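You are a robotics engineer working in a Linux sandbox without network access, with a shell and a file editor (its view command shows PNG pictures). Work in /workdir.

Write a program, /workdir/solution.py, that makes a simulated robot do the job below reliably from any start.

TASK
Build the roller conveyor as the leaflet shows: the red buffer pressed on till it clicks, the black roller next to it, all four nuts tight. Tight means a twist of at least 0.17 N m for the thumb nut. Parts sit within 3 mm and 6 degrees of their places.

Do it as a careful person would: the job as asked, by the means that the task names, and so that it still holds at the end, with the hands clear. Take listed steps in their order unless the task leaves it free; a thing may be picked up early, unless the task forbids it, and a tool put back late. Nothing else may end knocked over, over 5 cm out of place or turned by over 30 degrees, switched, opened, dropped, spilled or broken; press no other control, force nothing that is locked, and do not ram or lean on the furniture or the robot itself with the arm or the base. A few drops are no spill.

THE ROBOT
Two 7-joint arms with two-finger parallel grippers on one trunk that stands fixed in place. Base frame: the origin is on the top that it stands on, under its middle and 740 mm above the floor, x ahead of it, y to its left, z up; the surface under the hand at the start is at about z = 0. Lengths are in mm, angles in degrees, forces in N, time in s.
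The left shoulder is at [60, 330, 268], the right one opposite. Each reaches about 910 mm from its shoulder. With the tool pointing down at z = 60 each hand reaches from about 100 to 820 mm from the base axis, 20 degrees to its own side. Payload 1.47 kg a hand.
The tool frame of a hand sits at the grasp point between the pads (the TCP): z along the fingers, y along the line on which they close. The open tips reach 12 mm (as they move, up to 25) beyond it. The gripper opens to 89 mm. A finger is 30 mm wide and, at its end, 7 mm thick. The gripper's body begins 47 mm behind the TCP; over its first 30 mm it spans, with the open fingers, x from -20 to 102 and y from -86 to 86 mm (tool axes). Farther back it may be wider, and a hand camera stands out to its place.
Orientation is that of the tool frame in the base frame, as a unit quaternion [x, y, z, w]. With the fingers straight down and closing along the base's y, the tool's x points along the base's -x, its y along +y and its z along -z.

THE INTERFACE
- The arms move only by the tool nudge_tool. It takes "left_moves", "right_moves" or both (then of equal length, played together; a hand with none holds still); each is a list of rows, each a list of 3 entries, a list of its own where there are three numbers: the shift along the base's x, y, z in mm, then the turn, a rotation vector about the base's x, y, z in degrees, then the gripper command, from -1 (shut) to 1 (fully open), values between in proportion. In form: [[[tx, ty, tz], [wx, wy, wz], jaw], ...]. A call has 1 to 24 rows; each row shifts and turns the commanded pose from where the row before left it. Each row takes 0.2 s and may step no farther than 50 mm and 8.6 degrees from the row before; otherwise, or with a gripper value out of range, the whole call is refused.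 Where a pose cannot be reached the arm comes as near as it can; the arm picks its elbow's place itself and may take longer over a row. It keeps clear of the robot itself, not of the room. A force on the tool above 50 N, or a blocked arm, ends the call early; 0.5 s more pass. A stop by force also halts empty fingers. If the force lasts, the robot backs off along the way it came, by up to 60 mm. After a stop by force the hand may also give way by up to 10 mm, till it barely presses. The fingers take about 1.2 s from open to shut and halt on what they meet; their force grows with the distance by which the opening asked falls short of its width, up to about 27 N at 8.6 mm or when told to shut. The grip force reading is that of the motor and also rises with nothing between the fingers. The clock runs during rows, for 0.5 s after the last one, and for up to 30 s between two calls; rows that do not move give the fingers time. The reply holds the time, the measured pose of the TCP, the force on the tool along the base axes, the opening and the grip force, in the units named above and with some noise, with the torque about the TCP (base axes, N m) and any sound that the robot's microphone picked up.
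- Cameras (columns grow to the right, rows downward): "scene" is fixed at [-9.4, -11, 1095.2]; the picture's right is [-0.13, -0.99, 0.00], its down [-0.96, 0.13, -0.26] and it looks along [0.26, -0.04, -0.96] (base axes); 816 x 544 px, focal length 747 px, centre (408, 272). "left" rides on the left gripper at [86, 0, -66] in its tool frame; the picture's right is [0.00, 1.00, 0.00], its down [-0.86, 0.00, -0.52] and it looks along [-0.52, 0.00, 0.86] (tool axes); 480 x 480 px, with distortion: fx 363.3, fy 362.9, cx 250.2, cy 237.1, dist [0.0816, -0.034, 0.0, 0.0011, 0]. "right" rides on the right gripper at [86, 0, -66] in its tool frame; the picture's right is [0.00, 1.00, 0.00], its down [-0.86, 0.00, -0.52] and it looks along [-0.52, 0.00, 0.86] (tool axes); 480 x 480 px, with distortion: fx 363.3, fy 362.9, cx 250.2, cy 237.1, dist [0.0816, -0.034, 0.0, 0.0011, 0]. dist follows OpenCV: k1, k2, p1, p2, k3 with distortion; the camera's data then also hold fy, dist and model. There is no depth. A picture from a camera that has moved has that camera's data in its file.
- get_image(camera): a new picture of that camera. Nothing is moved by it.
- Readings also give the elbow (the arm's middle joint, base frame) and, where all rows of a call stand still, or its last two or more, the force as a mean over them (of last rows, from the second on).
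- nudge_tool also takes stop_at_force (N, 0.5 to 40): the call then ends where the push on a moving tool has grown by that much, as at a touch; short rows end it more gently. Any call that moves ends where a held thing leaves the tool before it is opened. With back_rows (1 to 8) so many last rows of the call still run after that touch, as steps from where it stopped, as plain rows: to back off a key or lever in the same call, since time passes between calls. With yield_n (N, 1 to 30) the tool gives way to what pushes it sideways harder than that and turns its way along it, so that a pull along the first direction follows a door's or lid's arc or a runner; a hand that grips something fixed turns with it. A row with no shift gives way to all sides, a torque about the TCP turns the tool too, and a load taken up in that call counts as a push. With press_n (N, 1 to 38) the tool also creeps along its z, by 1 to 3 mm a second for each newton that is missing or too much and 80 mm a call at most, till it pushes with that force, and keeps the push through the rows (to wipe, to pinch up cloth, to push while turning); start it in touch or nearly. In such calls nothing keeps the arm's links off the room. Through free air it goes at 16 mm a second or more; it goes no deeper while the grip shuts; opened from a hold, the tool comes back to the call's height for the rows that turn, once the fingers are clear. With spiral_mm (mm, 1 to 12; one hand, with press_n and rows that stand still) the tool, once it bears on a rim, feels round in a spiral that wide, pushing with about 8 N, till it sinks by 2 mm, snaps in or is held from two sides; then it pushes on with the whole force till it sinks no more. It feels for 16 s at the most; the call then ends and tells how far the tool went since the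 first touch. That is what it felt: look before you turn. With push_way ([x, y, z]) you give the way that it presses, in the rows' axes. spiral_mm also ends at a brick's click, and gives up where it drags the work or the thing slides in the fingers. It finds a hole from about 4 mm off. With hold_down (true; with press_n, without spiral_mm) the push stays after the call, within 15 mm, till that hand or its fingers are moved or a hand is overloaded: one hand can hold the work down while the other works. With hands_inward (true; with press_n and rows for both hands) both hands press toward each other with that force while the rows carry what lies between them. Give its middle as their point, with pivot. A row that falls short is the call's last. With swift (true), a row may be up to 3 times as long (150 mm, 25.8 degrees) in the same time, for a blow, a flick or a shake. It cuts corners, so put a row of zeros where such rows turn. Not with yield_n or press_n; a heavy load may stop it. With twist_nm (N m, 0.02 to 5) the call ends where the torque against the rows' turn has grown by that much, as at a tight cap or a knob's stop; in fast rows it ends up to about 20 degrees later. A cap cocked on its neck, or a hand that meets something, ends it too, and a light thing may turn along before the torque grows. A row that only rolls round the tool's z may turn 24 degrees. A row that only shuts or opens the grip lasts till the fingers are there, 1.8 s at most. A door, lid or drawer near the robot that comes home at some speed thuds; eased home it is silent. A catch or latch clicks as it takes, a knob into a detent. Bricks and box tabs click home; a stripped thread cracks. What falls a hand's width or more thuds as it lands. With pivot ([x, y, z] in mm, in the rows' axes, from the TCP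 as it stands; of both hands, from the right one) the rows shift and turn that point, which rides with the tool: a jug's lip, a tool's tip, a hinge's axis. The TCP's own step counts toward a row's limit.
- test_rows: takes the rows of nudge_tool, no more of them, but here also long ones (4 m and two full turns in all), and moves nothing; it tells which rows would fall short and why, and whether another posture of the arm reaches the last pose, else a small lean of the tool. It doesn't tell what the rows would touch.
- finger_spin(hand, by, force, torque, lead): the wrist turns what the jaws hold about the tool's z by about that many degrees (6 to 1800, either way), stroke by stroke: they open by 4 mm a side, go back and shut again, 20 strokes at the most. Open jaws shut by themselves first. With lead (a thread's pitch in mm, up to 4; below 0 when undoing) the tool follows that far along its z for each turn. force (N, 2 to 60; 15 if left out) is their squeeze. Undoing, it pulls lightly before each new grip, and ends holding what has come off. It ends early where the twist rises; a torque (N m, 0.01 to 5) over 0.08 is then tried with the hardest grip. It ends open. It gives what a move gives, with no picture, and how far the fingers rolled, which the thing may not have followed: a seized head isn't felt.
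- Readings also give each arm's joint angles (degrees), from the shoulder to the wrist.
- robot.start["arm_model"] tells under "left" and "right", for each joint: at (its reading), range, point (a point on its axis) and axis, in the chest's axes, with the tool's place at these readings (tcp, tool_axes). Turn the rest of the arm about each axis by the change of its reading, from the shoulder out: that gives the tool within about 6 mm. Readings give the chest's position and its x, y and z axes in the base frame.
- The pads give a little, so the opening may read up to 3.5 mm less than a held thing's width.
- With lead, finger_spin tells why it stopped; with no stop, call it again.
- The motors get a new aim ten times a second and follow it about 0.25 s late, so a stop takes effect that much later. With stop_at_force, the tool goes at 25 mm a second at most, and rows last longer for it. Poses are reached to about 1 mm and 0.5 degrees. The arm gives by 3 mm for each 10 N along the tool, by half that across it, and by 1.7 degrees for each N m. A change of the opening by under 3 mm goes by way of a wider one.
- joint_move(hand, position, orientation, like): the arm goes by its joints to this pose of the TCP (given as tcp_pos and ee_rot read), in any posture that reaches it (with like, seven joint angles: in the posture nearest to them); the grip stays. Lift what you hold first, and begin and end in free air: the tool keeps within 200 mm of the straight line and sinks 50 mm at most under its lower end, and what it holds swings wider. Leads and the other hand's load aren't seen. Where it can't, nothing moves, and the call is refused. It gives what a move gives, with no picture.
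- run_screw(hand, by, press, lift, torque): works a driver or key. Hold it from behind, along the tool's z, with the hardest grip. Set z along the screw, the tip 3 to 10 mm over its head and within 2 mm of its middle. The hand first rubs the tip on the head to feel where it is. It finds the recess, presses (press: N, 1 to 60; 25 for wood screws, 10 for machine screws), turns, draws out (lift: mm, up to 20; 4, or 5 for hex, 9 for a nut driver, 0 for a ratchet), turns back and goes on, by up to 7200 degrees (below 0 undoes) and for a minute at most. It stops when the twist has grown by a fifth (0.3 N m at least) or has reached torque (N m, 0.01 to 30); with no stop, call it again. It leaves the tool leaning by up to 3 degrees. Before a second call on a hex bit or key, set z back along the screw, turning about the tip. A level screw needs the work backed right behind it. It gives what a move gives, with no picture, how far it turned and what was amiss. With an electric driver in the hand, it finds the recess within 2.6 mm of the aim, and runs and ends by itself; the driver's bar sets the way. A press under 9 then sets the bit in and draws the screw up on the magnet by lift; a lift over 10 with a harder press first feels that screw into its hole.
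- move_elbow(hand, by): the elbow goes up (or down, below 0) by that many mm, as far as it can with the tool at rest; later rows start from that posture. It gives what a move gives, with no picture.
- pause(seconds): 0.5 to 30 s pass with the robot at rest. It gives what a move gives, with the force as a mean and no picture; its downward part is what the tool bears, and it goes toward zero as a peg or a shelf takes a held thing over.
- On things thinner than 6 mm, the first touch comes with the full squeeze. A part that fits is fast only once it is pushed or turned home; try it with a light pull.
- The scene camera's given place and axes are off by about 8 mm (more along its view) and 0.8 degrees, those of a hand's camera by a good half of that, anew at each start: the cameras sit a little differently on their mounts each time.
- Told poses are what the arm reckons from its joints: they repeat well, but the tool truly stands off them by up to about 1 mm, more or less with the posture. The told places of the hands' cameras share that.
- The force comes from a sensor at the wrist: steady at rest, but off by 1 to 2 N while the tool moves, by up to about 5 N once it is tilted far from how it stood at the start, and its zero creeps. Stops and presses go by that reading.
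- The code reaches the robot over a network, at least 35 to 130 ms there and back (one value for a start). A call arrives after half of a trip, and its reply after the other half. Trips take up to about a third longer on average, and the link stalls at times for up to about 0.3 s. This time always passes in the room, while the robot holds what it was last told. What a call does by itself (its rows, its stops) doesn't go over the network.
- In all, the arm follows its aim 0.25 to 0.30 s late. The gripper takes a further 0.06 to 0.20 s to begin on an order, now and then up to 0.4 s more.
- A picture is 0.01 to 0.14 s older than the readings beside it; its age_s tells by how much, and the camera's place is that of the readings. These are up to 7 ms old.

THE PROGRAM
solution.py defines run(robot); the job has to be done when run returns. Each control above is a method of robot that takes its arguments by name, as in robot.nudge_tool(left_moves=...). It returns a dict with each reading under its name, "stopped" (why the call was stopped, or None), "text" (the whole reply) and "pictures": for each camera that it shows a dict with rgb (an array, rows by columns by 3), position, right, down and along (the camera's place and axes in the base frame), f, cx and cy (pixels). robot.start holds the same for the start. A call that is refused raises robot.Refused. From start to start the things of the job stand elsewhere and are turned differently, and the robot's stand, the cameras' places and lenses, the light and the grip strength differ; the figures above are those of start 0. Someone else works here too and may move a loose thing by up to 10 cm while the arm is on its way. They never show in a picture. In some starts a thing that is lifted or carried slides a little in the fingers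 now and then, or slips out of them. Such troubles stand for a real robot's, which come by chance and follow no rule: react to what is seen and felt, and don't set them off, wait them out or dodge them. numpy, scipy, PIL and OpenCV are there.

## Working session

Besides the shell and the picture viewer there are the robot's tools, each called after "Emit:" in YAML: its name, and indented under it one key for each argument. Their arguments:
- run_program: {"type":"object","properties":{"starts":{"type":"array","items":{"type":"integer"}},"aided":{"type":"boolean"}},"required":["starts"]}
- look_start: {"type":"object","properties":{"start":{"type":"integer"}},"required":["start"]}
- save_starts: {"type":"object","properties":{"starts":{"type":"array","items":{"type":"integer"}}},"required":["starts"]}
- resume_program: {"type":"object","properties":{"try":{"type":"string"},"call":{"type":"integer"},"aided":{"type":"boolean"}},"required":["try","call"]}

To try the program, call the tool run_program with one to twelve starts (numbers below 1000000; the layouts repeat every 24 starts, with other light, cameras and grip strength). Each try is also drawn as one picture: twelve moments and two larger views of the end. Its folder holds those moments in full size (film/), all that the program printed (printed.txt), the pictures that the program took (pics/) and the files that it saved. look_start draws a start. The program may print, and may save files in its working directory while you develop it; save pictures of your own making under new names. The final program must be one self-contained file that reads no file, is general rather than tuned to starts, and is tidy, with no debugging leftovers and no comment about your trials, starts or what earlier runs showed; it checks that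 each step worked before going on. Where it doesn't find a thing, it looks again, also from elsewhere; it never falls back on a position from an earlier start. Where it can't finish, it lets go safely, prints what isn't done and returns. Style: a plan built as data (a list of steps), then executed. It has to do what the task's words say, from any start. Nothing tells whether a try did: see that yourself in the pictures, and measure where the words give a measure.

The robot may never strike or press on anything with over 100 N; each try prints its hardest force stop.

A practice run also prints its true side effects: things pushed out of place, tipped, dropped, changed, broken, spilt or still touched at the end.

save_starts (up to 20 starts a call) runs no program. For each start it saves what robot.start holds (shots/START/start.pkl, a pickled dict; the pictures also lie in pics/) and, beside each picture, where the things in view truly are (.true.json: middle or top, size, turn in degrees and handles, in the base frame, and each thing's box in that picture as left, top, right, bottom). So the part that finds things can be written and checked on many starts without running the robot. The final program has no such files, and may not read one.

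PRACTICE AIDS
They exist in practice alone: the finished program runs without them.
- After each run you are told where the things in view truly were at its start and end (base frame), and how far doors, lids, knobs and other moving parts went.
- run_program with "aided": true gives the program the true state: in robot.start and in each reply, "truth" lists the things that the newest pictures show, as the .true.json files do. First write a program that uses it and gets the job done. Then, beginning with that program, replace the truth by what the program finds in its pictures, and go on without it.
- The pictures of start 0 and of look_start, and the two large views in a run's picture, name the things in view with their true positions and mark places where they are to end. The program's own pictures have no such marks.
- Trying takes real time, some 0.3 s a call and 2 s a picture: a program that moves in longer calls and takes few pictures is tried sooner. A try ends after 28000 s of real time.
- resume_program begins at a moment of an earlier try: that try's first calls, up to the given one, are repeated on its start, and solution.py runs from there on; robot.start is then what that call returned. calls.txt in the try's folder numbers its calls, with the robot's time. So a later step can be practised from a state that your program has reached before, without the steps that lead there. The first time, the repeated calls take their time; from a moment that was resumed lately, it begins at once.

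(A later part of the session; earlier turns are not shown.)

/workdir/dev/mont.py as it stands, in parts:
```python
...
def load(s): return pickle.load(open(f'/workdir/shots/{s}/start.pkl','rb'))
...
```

```bash
cd /workdir; cat > dev/explib.py <<'E'
import numpy as np, pickle, math, time, os
from scipy.spatial.transform import Rotation as Rot
DOWN=Rot.from_quat([0,1,0,0])
def ori(yaw=0,pitch=0,roll=0):
    return Rot.from_euler('z',yaw,degrees=True)*Rot.from_euler('y',pitch,degrees=True)*Rot.from_euler('x',roll,degrees=True)*DOWN
class X:
    def __init__(s,robot):
        s.r=robot; s.last=robot.start; s.jaw={'left':1,'right':1}; s.n=0; s.log=[]
    def pose(s,h): return np.array(s.last[h+'_tcp_pos'],float),Rot.from_quat(s.last[h+'_ee_rot'])
    def rows(s,h,p,R,jaw=None,step=40,dstep=8):
        p0,R0=s.pose(h); d=np.array(p,float)-p0; w=(R*R0.inv()).as_rotvec(degrees=True)
        n=max(1,math.ceil(np.linalg.norm(d)/step),math.ceil(np.linalg.norm(w)/dstep))
        if jaw is not None: s.jaw[h]=jaw
        return [[(d/n).tolist(),(w/n).tolist(),s.jaw[h]]]*n
    def go(s,h,p,R,jaw=None,step=40,**kw):
        rows=s.rows(h,p,R,jaw,step)
        for i in range(0,len(rows),24):
            s.last=s.r.nudge_tool(**{h+'_moves':rows[i:i+24]},**kw)
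        p1,R1=s.pose(h)
        print('go',h,np.round(p,1),'->',p1,'err',np.round((R*R1.inv()).as_rotvec(degrees=True),2),s.last['stopped'],s.last[h+'_joint angles'],s.last['clock'],list(s.last.get('pictures',{})))
        return s.last
    def snap(s,h,name=None):
        r=s.r.get_image(camera=h)
        s.n+=1
        pickle.dump(r,open(f'snap_{name or s.n}.pkl','wb'))
        return r
E
cat dev/explib.py > solution.py; cat >> solution.py <<'E'
def run(robot):
    x=X(robot)
    print(os.getcwd(), os.listdir('.'), os.path.exists('/workdir/dev'))
    print(robot.start.get('truth'))
    print([a for a in dir(robot) if not a.startswith('_')])
    x.go('right',[330,-330,300],ori(0))
    r=x.go('left',[400,60,330],ori(0,-20))
    print(r['text'])
    r=x.snap('left'); print(r['text']); print(r.keys())
    for y in (140,60,-20):
        x.go('left',[470,y,230],ori(0,-25)); x.snap('left')
    for y in (-20,60,140):
        x.go('left',[440,y,130],ori(0,-25)); x.snap('left')
    x.go('left',[330,40,250],ori(0,0)); x.snap('left')
    x.go('left',[330,140,130],ori(0,0)); r=x.snap('left')
    x.go('left',[330,-60,130],ori(0,0)); r=x.snap('left')
    x.go('left',[300,280,150],ori(0,0)); r=x.snap('left')
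    x.go('right',[300,-270,150],ori(0,0)); r=x.snap('right')
    x.go('right',[450,-150,100],ori(0,0)); r=x.snap('right')
    print(r.get('truth'))
E
```

```text
(no output)
```

Emit:
run_program:
  starts: [0]
  aided: true

```text
start 0: the program ran to its end; ended at 25 s after 27 calls; force stops 0; side effects: none; picture: runs/003_start0/film.png
truly, at the start (base frame, mm): leg sleeve middle [262.0, 231.0, 24.0], turned -86.0 degrees; leg sleeve middle [306.0, 339.0, 24.0], turned -86.0 degrees; leg sleeve middle [310.0, 287.0, 24.0], turned -86.0 degrees; leg sleeve middle [314.0, 235.0, 24.0], turned -86.0 degrees; side rail middle [412.0, -156.0, 11.0], turned -90.0 degrees; guide bar middle [423.0, 161.0, 7.0], turned -90.0 degrees; side rail middle [470.0, -76.0, 11.0], turned -87.0 degrees; guide bar middle [476.0, 222.0, 7.0], turned -87.0 degrees; steel roller middle [228.0, -185.0, 18.0], turned -62.0 degrees; steel roller middle [248.0, -222.0, 18.0], turned -62.0 degrees; steel roller middle [287.0, -296.0, 18.0], turned -62.0 degrees; steel roller middle [307.0, -333.0, 18.0], turned -62.0 degrees; steel roller middle [326.0, -370.0, 18.0], turned -62.0 degrees; brake roller middle [268.0, -259.0, 18.0], turned -62.0 degrees; thumb nut middle [202.0, 331.0, 17.0], turned -86.0 degrees; thumb nut middle [206.0, 279.0, 17.0], turned -86.0 degrees
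truly, at the end (base frame, mm): leg sleeve middle [262.0, 231.0, 24.0], turned -86.0 degrees; leg sleeve middle [306.0, 339.0, 24.0], turned -86.0 degrees; leg sleeve middle [310.0, 287.0, 24.0], turned -86.0 degrees; leg sleeve middle [314.0, 235.0, 24.0], turned -86.0 degrees; side rail middle [412.0, -156.0, 11.0], turned -90.0 degrees; guide bar middle [423.0, 161.0, 7.0], turned -90.0 degrees; side rail middle [470.0, -76.0, 11.0], turned -87.0 degrees; guide bar middle [476.0, 222.0, 7.0], turned -87.0 degrees; steel roller middle [228.0, -185.0, 18.0], turned -62.0 degrees; steel roller middle [248.0, -222.0, 18.0], turned -62.0 degrees; steel roller middle [287.0, -296.0, 18.0], turned -62.0 degrees; steel roller middle [307.0, -333.0, 18.0], turned -62.0 degrees; steel roller middle [326.0, -370.0, 18.0], turned -62.0 degrees; brake roller middle [268.0, -259.0, 18.0], turned -62.0 degrees; thumb nut middle [202.0, 331.0, 17.0], turned -86.0 degrees; thumb nut middle [206.0, 279.0, 17.0], turned -86.0 degrees
, 62.9, -145.2] 21.2 []
go right [ 300 -270  150] -> [ 299.3 -270.1  149.7] err [ 0.11 -0.11  0.11] None [61.5, -58.0, -46.1, 162.6, -40.3, 70.9, -131.6] 22.9 []
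go right [ 450 -150  100] -> [ 450.9 -149.9  101. ] err [ 0.11 -0.23  0.  ] None [127.8, -19.1, -102.2, 134.1, -26.8, 45.2, -135.4] 24.7 []
[{'name': 'leg sleeve', 'centre': [262.0, 231.0, 24.0], 'size': [18.0, 18.0, 30.0], 'yaw': -86.0, 'tilt': 0, 'foot_top_z': [9.0, 39.0]}, {'name': 'leg sleeve', 'centre': [306.0, 339.0, 24.0], 'size': [18.0, 18.0, 30.0], 'yaw': -86.0, 'tilt': 0, 'foot_top_z': [9.0, 39.0]}, {'name': 'leg sleeve', 'centre': [310.0, 287.0, 24.0], 'size': [18.0, 18.0, 30.0], 'yaw': -86.0, 'tilt': 0, 'foot_top_z': [9.0, 39.0]}, {'name': 'leg sleeve', 'centre': [314.0, 235.0, 24.0], 'size': [18.0, 18.0, 30.0], 'yaw': -86.0, 'tilt': 0, 'foot_top_z': [9.0, 39.0]}, {'name': 'side rail', 'centre': [412.0, -156.0, 11.0], 'size': [260.0, 16.0, 22.0], 'yaw': -90.0, 'tilt': 0, 'foot_top_z': [0.0, 22.0]}, {'name': 'guide bar', 'centre': [423.0, 161.0, 7.0], 'size': [260.0, 16.0, 14.0], 'yaw': -90.0, 'tilt': 0, 'foot_top_z': [0.0, 14.0]}, {'name': 'side rail', 'centre': [470.0, -76.0, 11.0], 'size': [260.0, 16.0, 22.0], 'yaw': -87.0, 'tilt': 0, 'foot_top_z': [0.0, 22.0]}, {'name': 'guide bar', 'centre': [476.0, 222.0, 7.0], 'size': [260.0, 16.0, 14.0], 'yaw': -87.0, 'tilt': 0, 'foot_top_z': [0.0, 14.0]}, {'name': 'steel roller', 'centre': [228.0, -185.0, 18.0], 'size': [19.0, 106.0, 19.0], 'yaw': -62.0, 'tilt': 0, 'foot_top_z': [8.0, 28.0]}, {'name': 'steel roller', 'centre': [248.0, -222.0, 18.0], 'size': [19.0, 106.0, 19.0], 'yaw': -62.0, 'tilt': 0, 'foot_top_z': [8.0, 28.0]}, {'name': 'steel roller', 'centre': [287.0, -296.0, 18.0], 'size': [19.0, 106.0, 19.0], 'yaw': -62.0, 'tilt': 0, 'foot_top_z': [8.0, 28.0]}, {'name': 'steel roller', 'centre': [307.0, -333.0, 18.0], 'size': [19.0, 106.0, 19.0], 'yaw': -62.0, 'tilt': 0, 'foot_top_z': [8.0, 28.0]}, {'name': 'steel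 roller', 'centre': [326.0, -370.0, 18.0], 'size': [19.0, 106.0, 19.0], 'yaw': -62.0, 'tilt': 0, 'foot_top_z': [8.0, 28.0]}, {'name': 'brake roller', 'centre': [268.0, -259.0, 18.0], 'size': [19.0, 106.0, 19.0], 'yaw': -62.0, 'tilt': 0, 'foot_top_z': [8.0, 28.0]}, {'name': 'thumb nut', 'centre': [202.0, 331.0, 17.0], 'size': [24.0, 24.0, 16.0], 'yaw': -86.0, 'tilt': 0, 'foot_top_z': [9.0, 25.0]}, {'name': 'thumb nut', 'centre': [206.0, 279.0, 17.0], 'size': [24.0, 24.0, 16.0], 'yaw': -86.0, 'tilt': 0, 'foot_top_z': [9.0, 25.0]}]
```

```bash
cd /workdir; ls . runs/003_start0 runs/003_start0/*/; cut -c1-600 runs/003_start0/printed.txt; cat runs/003_start0/calls.txt | head -8
```

```text
.:
dev
pics
runs
shots
solution.py
start0
view

runs/003_start0:
calls.txt
film
film.png
pics
printed.txt
snap_1.pkl
snap_10.pkl
snap_11.pkl
snap_12.pkl
snap_13.pkl
snap_2.pkl
snap_3.pkl
snap_4.pkl
snap_5.pkl
snap_6.pkl
snap_7.pkl
snap_8.pkl
snap_9.pkl
solution.py

runs/003_start0/film/:
00_0s.png
01_0s.png
02_6s.png
03_6s.png
04_12s.png
05_12s.png
06_18s.png
07_18s.png
08_23s.png
09_23s.png
10_25s.png
11_25s.png

runs/003_start0/pics/:
000_left.json
000_left.png
000_right.json
000_right.png
000_scene.json
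000_scene.png
003_left.json
003_left.png
005_left.json
005_left.png
008_left.json
008_left.png
010_left.json
010_left.png
012_left.json
012_left.png
014_left.json
014_left.png
017_left.json
017_left.png
019_left.json
019_left.png
021_left.json
021_left.png
024_left.json
024_left.png
026_left.json
026_left.png
029_right.json
029_right.png
031_right.json
031_right.png
/workdir/runs/003_start0 ['.link', 'solution.py', 'printed.txt', 'pics'] True
[{'name': 'leg sleeve', 'centre': [262.0, 231.0, 24.0], 'size': [18.0, 18.0, 30.0], 'yaw': -86.0, 'tilt': 0, 'foot_top_z': [9.0, 39.0]}, {'name': 'leg sleeve', 'centre': [306.0, 339.0, 24.0], 'size': [18.0, 18.0, 30.0], 'yaw': -86.0, 'tilt': 0, 'foot_top_z': [9.0, 39.0]}, {'name': 'leg sleeve', 'centre': [310.0, 287.0, 24.0], 'size': [18.0, 18.0, 30.0], 'yaw': -86.0, 'tilt': 0, 'foot_top_z': [9.0, 39.0]}, {'name': 'leg sleeve', 'centre': [314.0, 235.0, 24.0], 'size': [18.0, 18.0, 30.0], 'yaw': -86.0, 'tilt': 0, 'foot_top_z': [9.0, 39.0]}, {'name': 'side rail', 'centre': [412.0, -156.0, 11.0], 
['Refused', 'start']
go right [ 330 -330  300] -> [ 329.3 -330.5  299.9] err [-0.23  0.34  0.  ] None [61.7, -60.1, -37.4, 138.1, -31.9, 94.8, -142.3] 1.5 []
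go left [400  60 330] -> [399.8  60.2 330.6] err [-0.09 -0.08 -0.13] None [59.9, -20.8, -12.5, 125.1, -21.4, 63.2, -124.5] 2.7 []
clock: 2.7
left_tcp_pos: [399.8, 60.2, 330.6]
left_ee_rot: [-0.001, 0.985, 0.001, 0.173]
left_contact_force: [0.1, 0.1, 0.5]
left_moment: [-0.02, 0.03, -0.01]
left_opening: 88.8
left_finger_force: 0.1
left_joint angles: [59.9, -20.8, -12.5, 125.1, -21.4, 63.2, -124.5]
left_elbow: [42.1, 384.2, 560.1]
right_tcp_pos: [329.8, -330.0, 300.0]
right_ee_rot: [0.001, 1.0, 0.0, 0.0]
right_contact_force: [0.4, 0.3, -0.1]
right_moment: [-0.04, 0.05, 0.0]
right_opening: 88.8
right_finger_force: 0.1
right_joint angles: [61.9, -59.7, -37.5, 137.9, -31.8, 94.9, -142.2]
right_elbow: [-21.1, -550.0, 452.2]
left joints allow a turn about the tool's z of: [60.0, -350.0]
chest position: [0.1, 0.0, 268.0]
chest axes: [[1.0, -0.0001, 0.0], [0.0001, 1.0, 0.0], [0.0, 0.0, 1.0]]
taken
dict_keys(['stopped', 'text', 'taken', 'truth', 'pictures'])
go left [470 140 230] -> [470.5 140.3 229.3] err [-0.09 -0.18 -0.14] None [51.7, -17.8, -22.5, 140.9, -31.5, 37.4, -128.8] 4.3 []
go left [470  60 230] -> [469.5  58.7 230.1] err [-0.05  0.41  0.22] None [55.3, -8.3, -16.7, 132.3, -29.1, 38.8, -121.7] 5.6 []
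go left [470 -20 230] -> [469.5 -20.2 229.9] err [ 0.2  -0.29  0.16] None [58.0, 2.2, -12.4, 120.6, -25.5, 42.1, -117.7] 7.1 []
go left [440 -20 130] -> [440.2 -19.6 130.4] err [-0.02  0.07  0.11] None [58.1, 8.2, -11.9, 130.3, -35.5, 28.6, -103.9] 8.5 []
go left [440  60 130] -> [439.8  59.5 129.5] err [ 0.05 -0.04 -0.22] None [53.0, -0.9, -15.2, 141.9, -40.3, 24.1, -107.0] 10.4 []
go left [440 140 130] -> [440.4 140.2 130.2] err [ 0.   -0.04  0.  ] None [52.6, -9.9, -26.2, 151.3, -46.6, 20.8, -112.5] 11.8 []
go left [330  40 250] -> [330.3  41.6 250.4] err [-0.23  0.11  0.23] None [69.6, -16.1, -20.6, 128.7, -6.3, 66.6, -127.9] 14.3 []
go left [330 140 130] -> [329.6 139.5 129.5] err [ 0.23 -0.23 -0.34] None [62.0, -20.7, -27.4, 153.0, -12.7, 46.3, -134.8] 16.1 []
go left [330 -60 130] -> [329.9 -60.2 129.9] err [-0.11  0.34  0.11] None [72.2, 8.5, -17.1, 124.4, 3.0, 47.5, -126.9] 17.8 []
go left [300 280 150] -> [300.5 280.  150.1] err [0.   0.   0.23] None [44.6, -49.4, -33.3, 164.3, -28.0, 62.9, -145.2] 21.2 []
go right [ 300 -270  150] -> [ 299.3 -270.1  149.7] err [ 0.11 -0.11  0.11] None [61.5, -58.0, -46.1, 162.6, -40.3, 70.9, -131.6] 22.9 []
go right [ 450 -150  100] -> [ 450.9 -149.9  101. ] err [ 0.11 -0.23  0.  ] None [127.8, -19.1, -102.2, 134.1, -26.8, 45.2, -135.4] 24.7 []
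[{'name': 'leg sleeve', 'centre': [262.0, 231.0, 24.0], 'size': [18.0, 18.0, 30.0], 'yaw': -86.0, 'tilt': 0, 'foot_top_z': [9.0, 39.0]}, {'name': 'leg sleeve', 'centre': [306.0, 339.0, 24.0], 'size': [18.0, 18.0, 30.0], 'yaw': -86.0, 'tilt': 0, 'foot_top_z': [9.0, 39.0]}, {'name': 'leg sleeve', 'centre': [310.0, 287.0, 24.0], 'size': [18.0, 18.0, 30.0], 'yaw': -86.0, 'tilt': 0, 'foot_top_z': [9.0, 39.0]}, {'name': 'leg sleeve', 'centre': [314.0, 235.0, 24.0], 'size': [18.0, 18.0, 30.0], 'yaw': -86.0, 'tilt': 0, 'foot_top_z': [9.0, 39.0]}, {'name': 'side rail', 'centre': [412.0, -156.0, 11.0], 
1 1.5 s nudge_tool
2 2.7 s nudge_tool
3 2.8 s get_image
4 4.3 s nudge_tool
5 4.4 s get_image
6 5.6 s nudge_tool
7 5.7 s get_image
8 7.1 s nudge_tool
```

View /workdir/runs/003_start0/film.png

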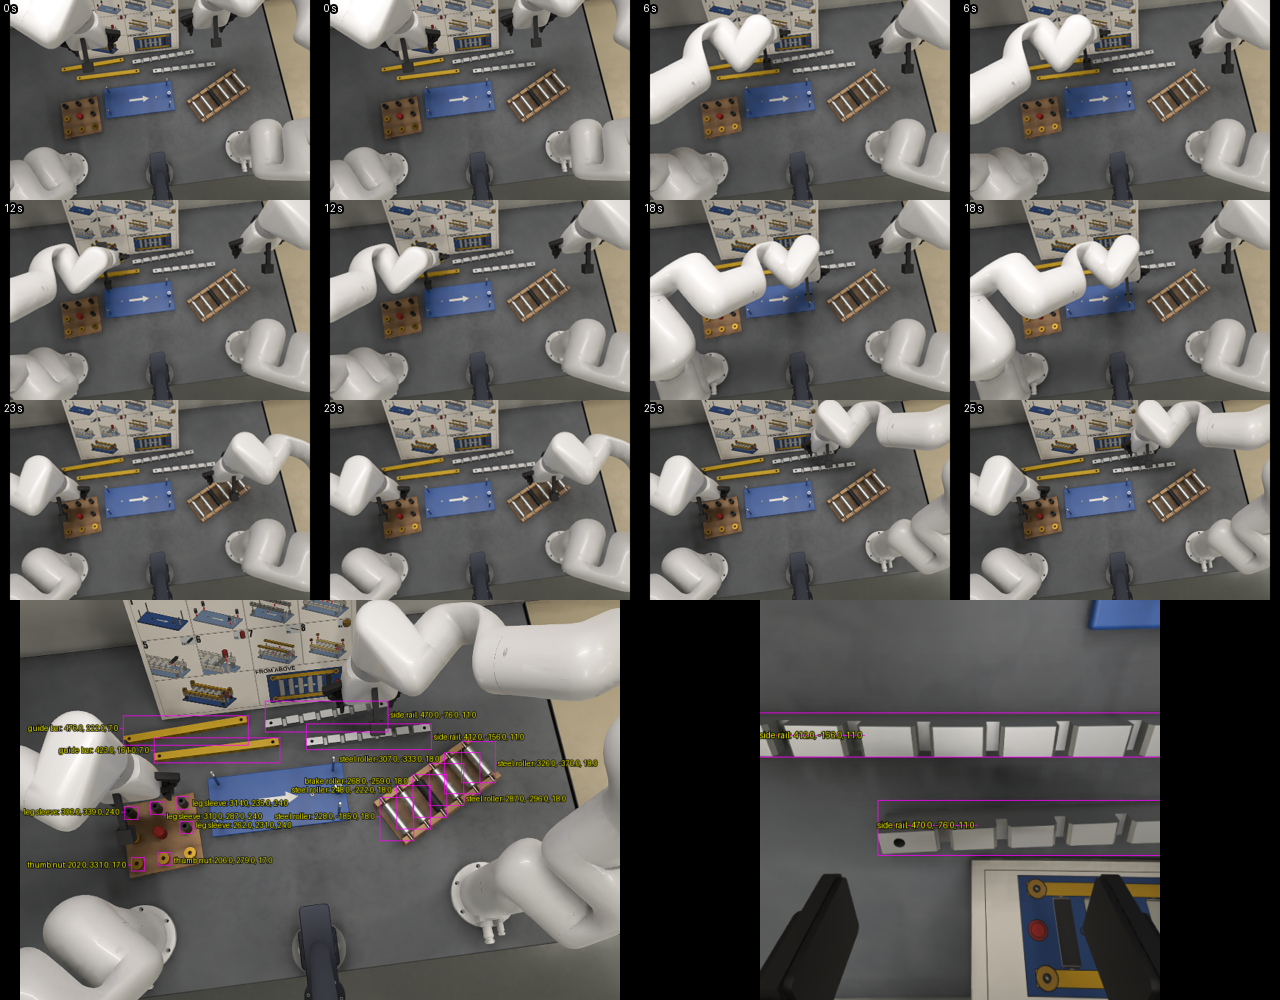

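```bash
cd /workdir; cat > dev/grid.py <<'E'
import sys,cv2,numpy as np
# grid.py out cols scale rot files...
out,cols,sc,rot=sys.argv[1],int(sys.argv[2]),float(sys.argv[3]),int(sys.argv[4])
ims=[]
for f in sys.argv[5:]:
    im=cv2.imread(f)
    if rot: im=np.ascontiguousarray(im[::-1,::-1])
    im=cv2.resize(im,None,fx=sc,fy=sc,interpolation=cv2.INTER_CUBIC if sc>1 else cv2.INTER_AREA)
    cv2.putText(im,f.split('/')[-1][:-4],(3,14),0,0.5,(0,255,0),1)
    ims.append(im)
h=max(i.shape[0] for i in ims);w=max(i.shape[1] for i in ims)
ims=[np.pad(i,((0,h-i.shape[0]),(0,w-i.shape[1]),(0,0))) for i in ims]
while len(ims)%cols: ims.append(np.zeros_like(ims[0]))
cv2.imwrite(out,np.vstack([np.hstack(ims[i:i+cols]) for i in range(0,len(ims),cols)]))
E
P=runs/003_start0/pics; python3 dev/grid.py view/a.png 2 1.6 1 $P/005_left.png $P/008_left.png $P/010_left.png $P/014_left.png;python3 dev/grid.py view/b.png 3 1.1 1 $P/019_left.png $P/021_left.png $P/024_left.png $P/026_left.png $P/029_right.png $P/031_right.png
```

```text
(no output)
```

View /workdir/view/a.png

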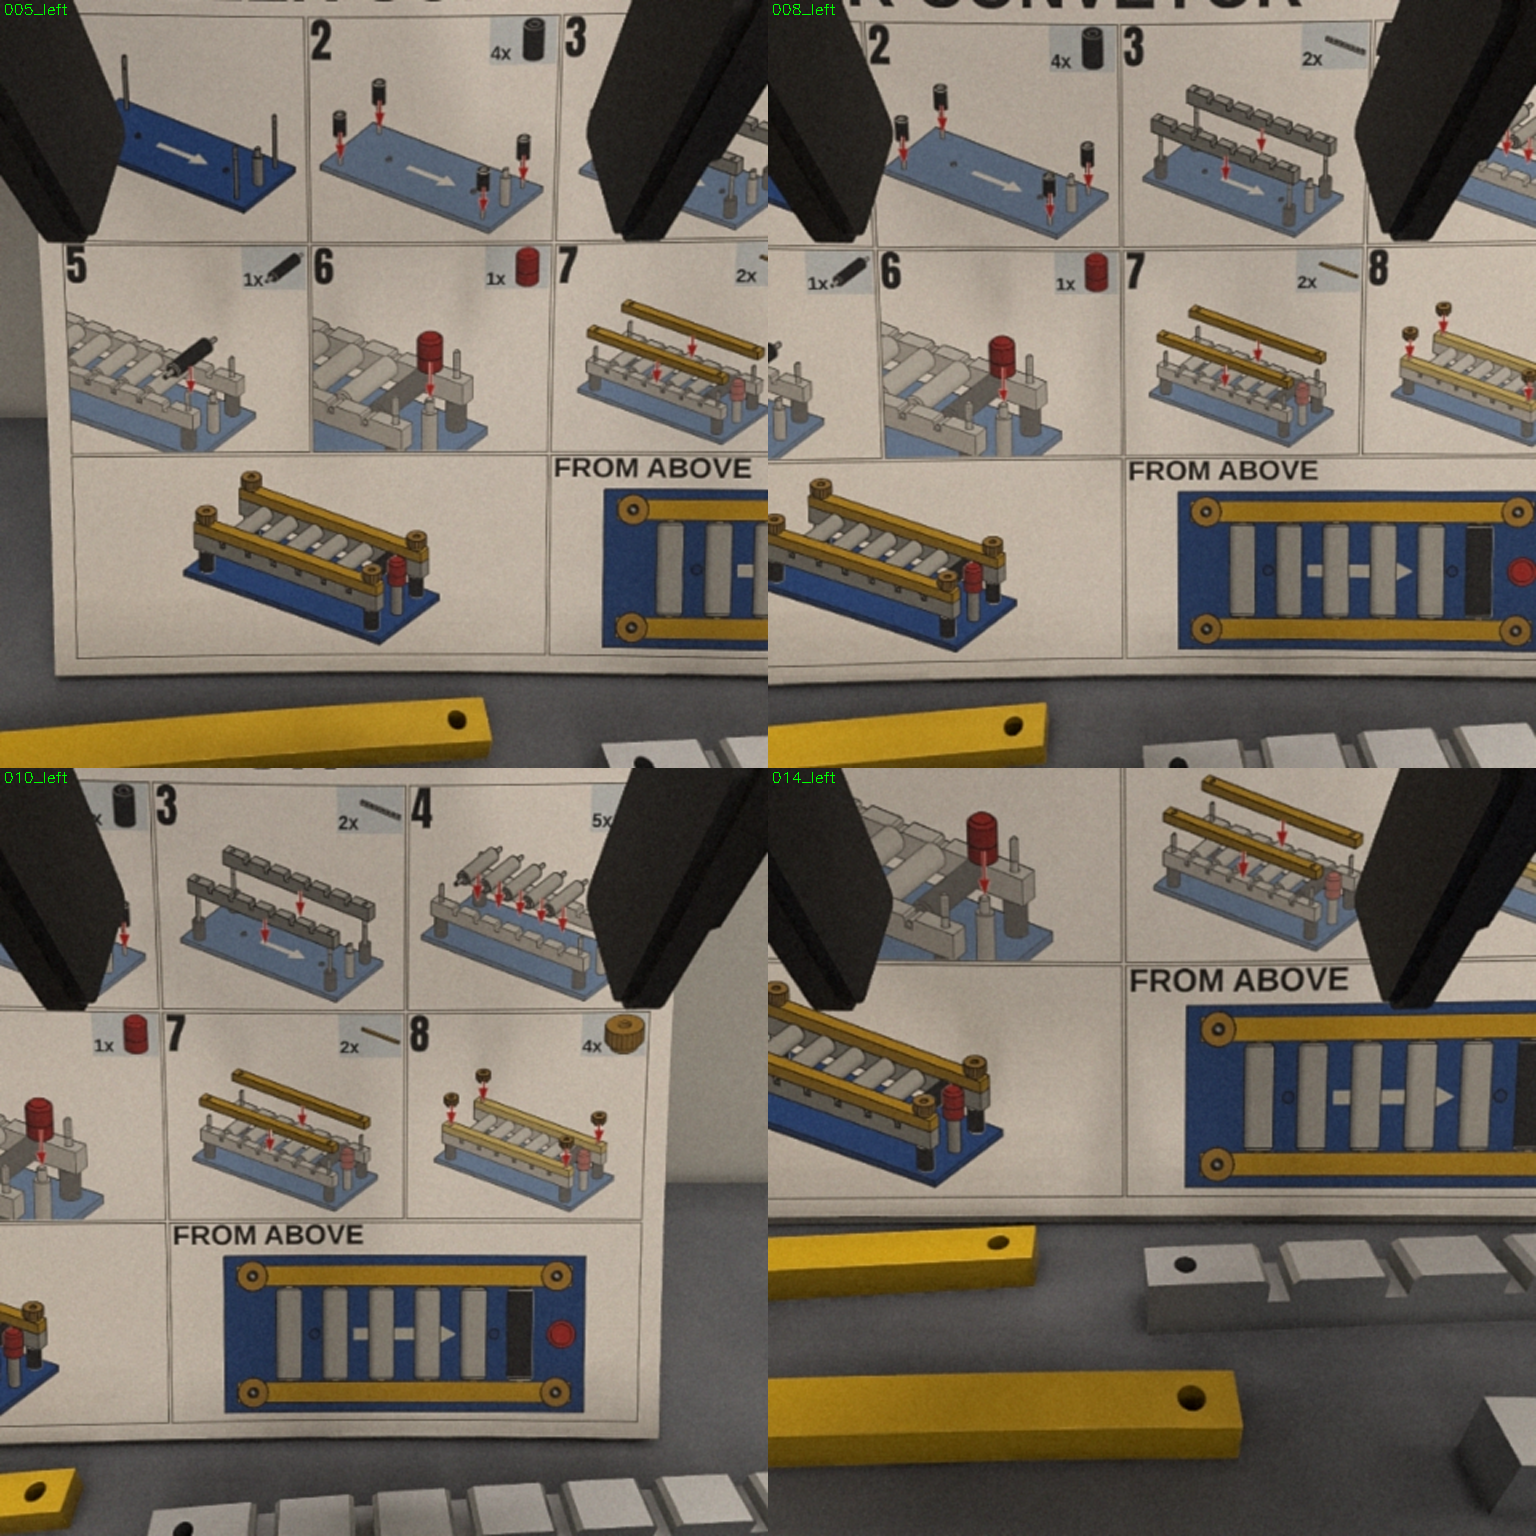

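View /workdir/view/b.png

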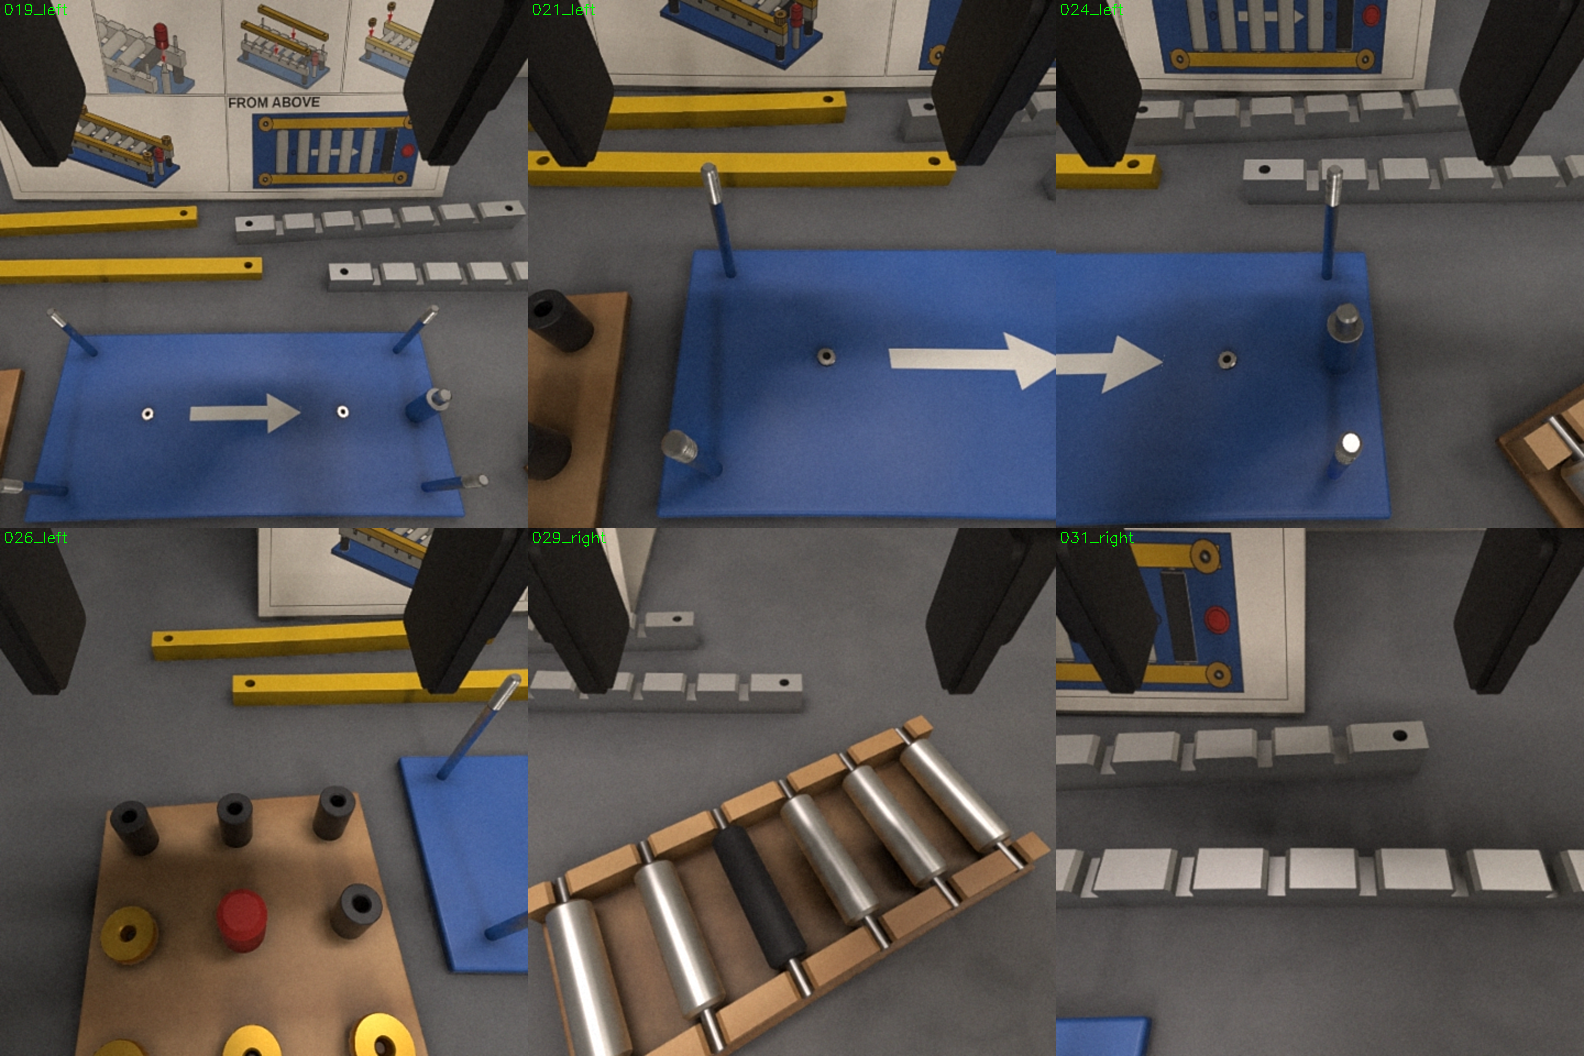

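```bash
cd /workdir; python3 - <<'E'
import pickle,numpy as np
from scipy.spatial.transform import Rotation as Rot
np.set_printoptions(suppress=True,precision=2,linewidth=200)
for s in range(0,24,3):
    d=pickle.load(open(f'shots/{s}/start.pkl','rb'))
    for h in('left','right'):
        p=d['pictures'][h];R=Rot.from_quat(d[h+'_ee_rot'])
        C=np.array([p['right'],p['down'],p['along']]).T
        print(s,h,R.inv().apply(p['position']-d[h+'_tcp_pos']),(R.inv()*Rot.from_matrix(C)).as_euler('ZXY',degrees=True),p['f'],p['fy'],p['cx'],p['cy'],p['dist'].tolist(),p['rgb'].shape,np.median(p['rgb'].reshape(-1,3),0))
E
cat dev/explib.py > solution.py; cat >> solution.py <<'E'
def run(robot):
    x=X(robot)
    def shot(h,p,R,tag):
        x.go(h,p,R)
        x.last=robot.pause(seconds=0.5)
        r=robot.get_image(camera=h)
        x.log.append(dict(tag=tag,hand=h,pic=r['pictures'][h],read={k:v for k,v in x.last.items() if k not in('pictures','text')}))
    x.go('right',[330,-330,300],ori(0))
    for h,s in(('left',1),('right',-1)):
        shot(h,[330,20,300],ori(0),'plate')
        for yaw in (0,45,90,135,180):
            shot(h,[300,20,160],ori(s*yaw),'plate')
        for p in ([345,120,140],[255,120,140],[255,-80,140],[345,-80,140]):
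            shot(h,p,ori(s*90),'plate')
        for p in ([345,-80,130],[255,-80,130],[255,130,130],[345,130,130]):
            shot(h,p,ori(0),'plate')
        if h=='left':
            shot(h,[280,290,230],ori(0),'tray')
            shot(h,[280,290,110],ori(0),'tray')
            shot(h,[260,290,110],ori(90),'tray')
            shot(h,[430,210,230],ori(0),'bars')
            shot(h,[430,210,230],ori(90),'bars')
            shot(h,[430,150,100],ori(90),'bars')
            x.go(h,[330,330,300],ori(0))
        else:
            shot(h,[280,-270,230],ori(0),'rack')
            shot(h,[280,-270,110],ori(0),'rack')
            shot(h,[280,-270,110],ori(-90),'rack')
            shot(h,[430,-120,230],ori(0),'rails')
            shot(h,[430,-120,230],ori(-90),'rails')
            shot(h,[430,-100,100],ori(-90),'rails')
    pickle.dump(x.log,open('log.pkl','wb'))
E
```

```text
0 left [ 86.3  -0.5 -66. ] [ 90.08 -31.14   0.02] 363.3 362.9 250.2 237.1 [0.0816, -0.034, 0.0, 0.0011, 0.0] (480, 480, 3) [84. 88. 87.]
0 right [ 87.2   -0.47 -66.1 ] [ 90.02 -31.22   0.  ] 363.3 362.9 250.2 237.1 [0.0816, -0.034, 0.0, 0.0011, 0.0] (480, 480, 3) [81. 78. 76.]
3 left [ 86.1   0.1 -66.1] [ 90.06 -31.09   0.12] 363.3 362.9 250.2 237.1 [0.0816, -0.034, 0.0, 0.0011, 0.0] (480, 480, 3) [75. 86. 88.]
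3 right [ 86.4  -0.4 -66.3] [ 90.04 -31.13   0.09] 363.3 362.9 250.2 237.1 [0.0816, -0.034, 0.0, 0.0011, 0.0] (480, 480, 3) [89. 90. 87.]
6 left [ 86.5   0.1 -66.3] [ 89.97 -31.12  -0.08] 363.3 362.9 250.2 237.1 [0.0816, -0.034, 0.0, 0.0011, 0.0] (480, 480, 3) [ 87.  95. 101.]
6 right [ 86.8   0.4 -65.8] [ 89.97 -31.12  -0.09] 363.3 362.9 250.2 237.1 [0.0816, -0.034, 0.0, 0.0011, 0.0] (480, 480, 3) [82. 81. 80.]
9 left [ 86.4  -0.4 -66.2] [ 90.01 -31.16   0.06] 363.3 362.9 250.2 237.1 [0.0816, -0.034, 0.0, 0.0011, 0.0] (480, 480, 3) [73. 84. 94.]
9 right [ 86.5  -0.5 -66.4] [ 89.97 -31.18   0.06] 363.3 362.9 250.2 237.1 [0.0816, -0.034, 0.0, 0.0011, 0.0] (480, 480, 3) [ 86.  93. 102.]
12 left [ 86.33   0.07 -65.93] [ 90.03 -31.17  -0.05] 363.3 362.9 250.2 237.1 [0.0816, -0.034, 0.0, 0.0011, 0.0] (480, 480, 3) [91. 94. 99.]
12 right [ 85.97  -0.33 -65.97] [ 89.95 -31.11  -0.15] 363.3 362.9 250.2 237.1 [0.0816, -0.034, 0.0, 0.0011, 0.0] (480, 480, 3) [105. 106. 107.]
15 left [ 86.8  -0.4 -66. ] [ 89.97 -31.13   0.04] 363.3 362.9 250.2 237.1 [0.0816, -0.034, 0.0, 0.0011, 0.0] (480, 480, 3) [ 96.  98. 100.]
15 right [ 86.8   0.3 -66.1] [ 89.95 -31.08   0.06] 363.3 362.9 250.2 237.1 [0.0816, -0.034, 0.0, 0.0011, 0.0] (480, 480, 3) [92. 91. 92.]
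18 left [ 86.1   0.3 -66.2] [ 89.93 -31.13  -0.02] 363.3 362.9 250.2 237.1 [0.0816, -0.034, 0.0, 0.0011, 0.0] (480, 480, 3) [78. 83. 83.]
18 right [ 86.    0.  -66.4] [ 89.96 -31.06  -0.03] 363.3 362.9 250.2 237.1 [0.0816, -0.034, 0.0, 0.0011, 0.0] (480, 480, 3) [111. 125. 127.]
21 left [ 86.5  -0.2 -66.2] [ 89.97 -31.15  -0.06] 363.3 362.9 250.2 237.1 [0.0816, -0.034, 0.0, 0.0011, 0.0] (480, 480, 3) [89. 86. 82.]
21 right [ 86.67  -0.5  -66.37] [ 90.01 -31.06  -0.07] 363.3 362.9 250.2 237.1 [0.0816, -0.034, 0.0, 0.0011, 0.0] (480, 480, 3) [ 94. 101. 101.]
```

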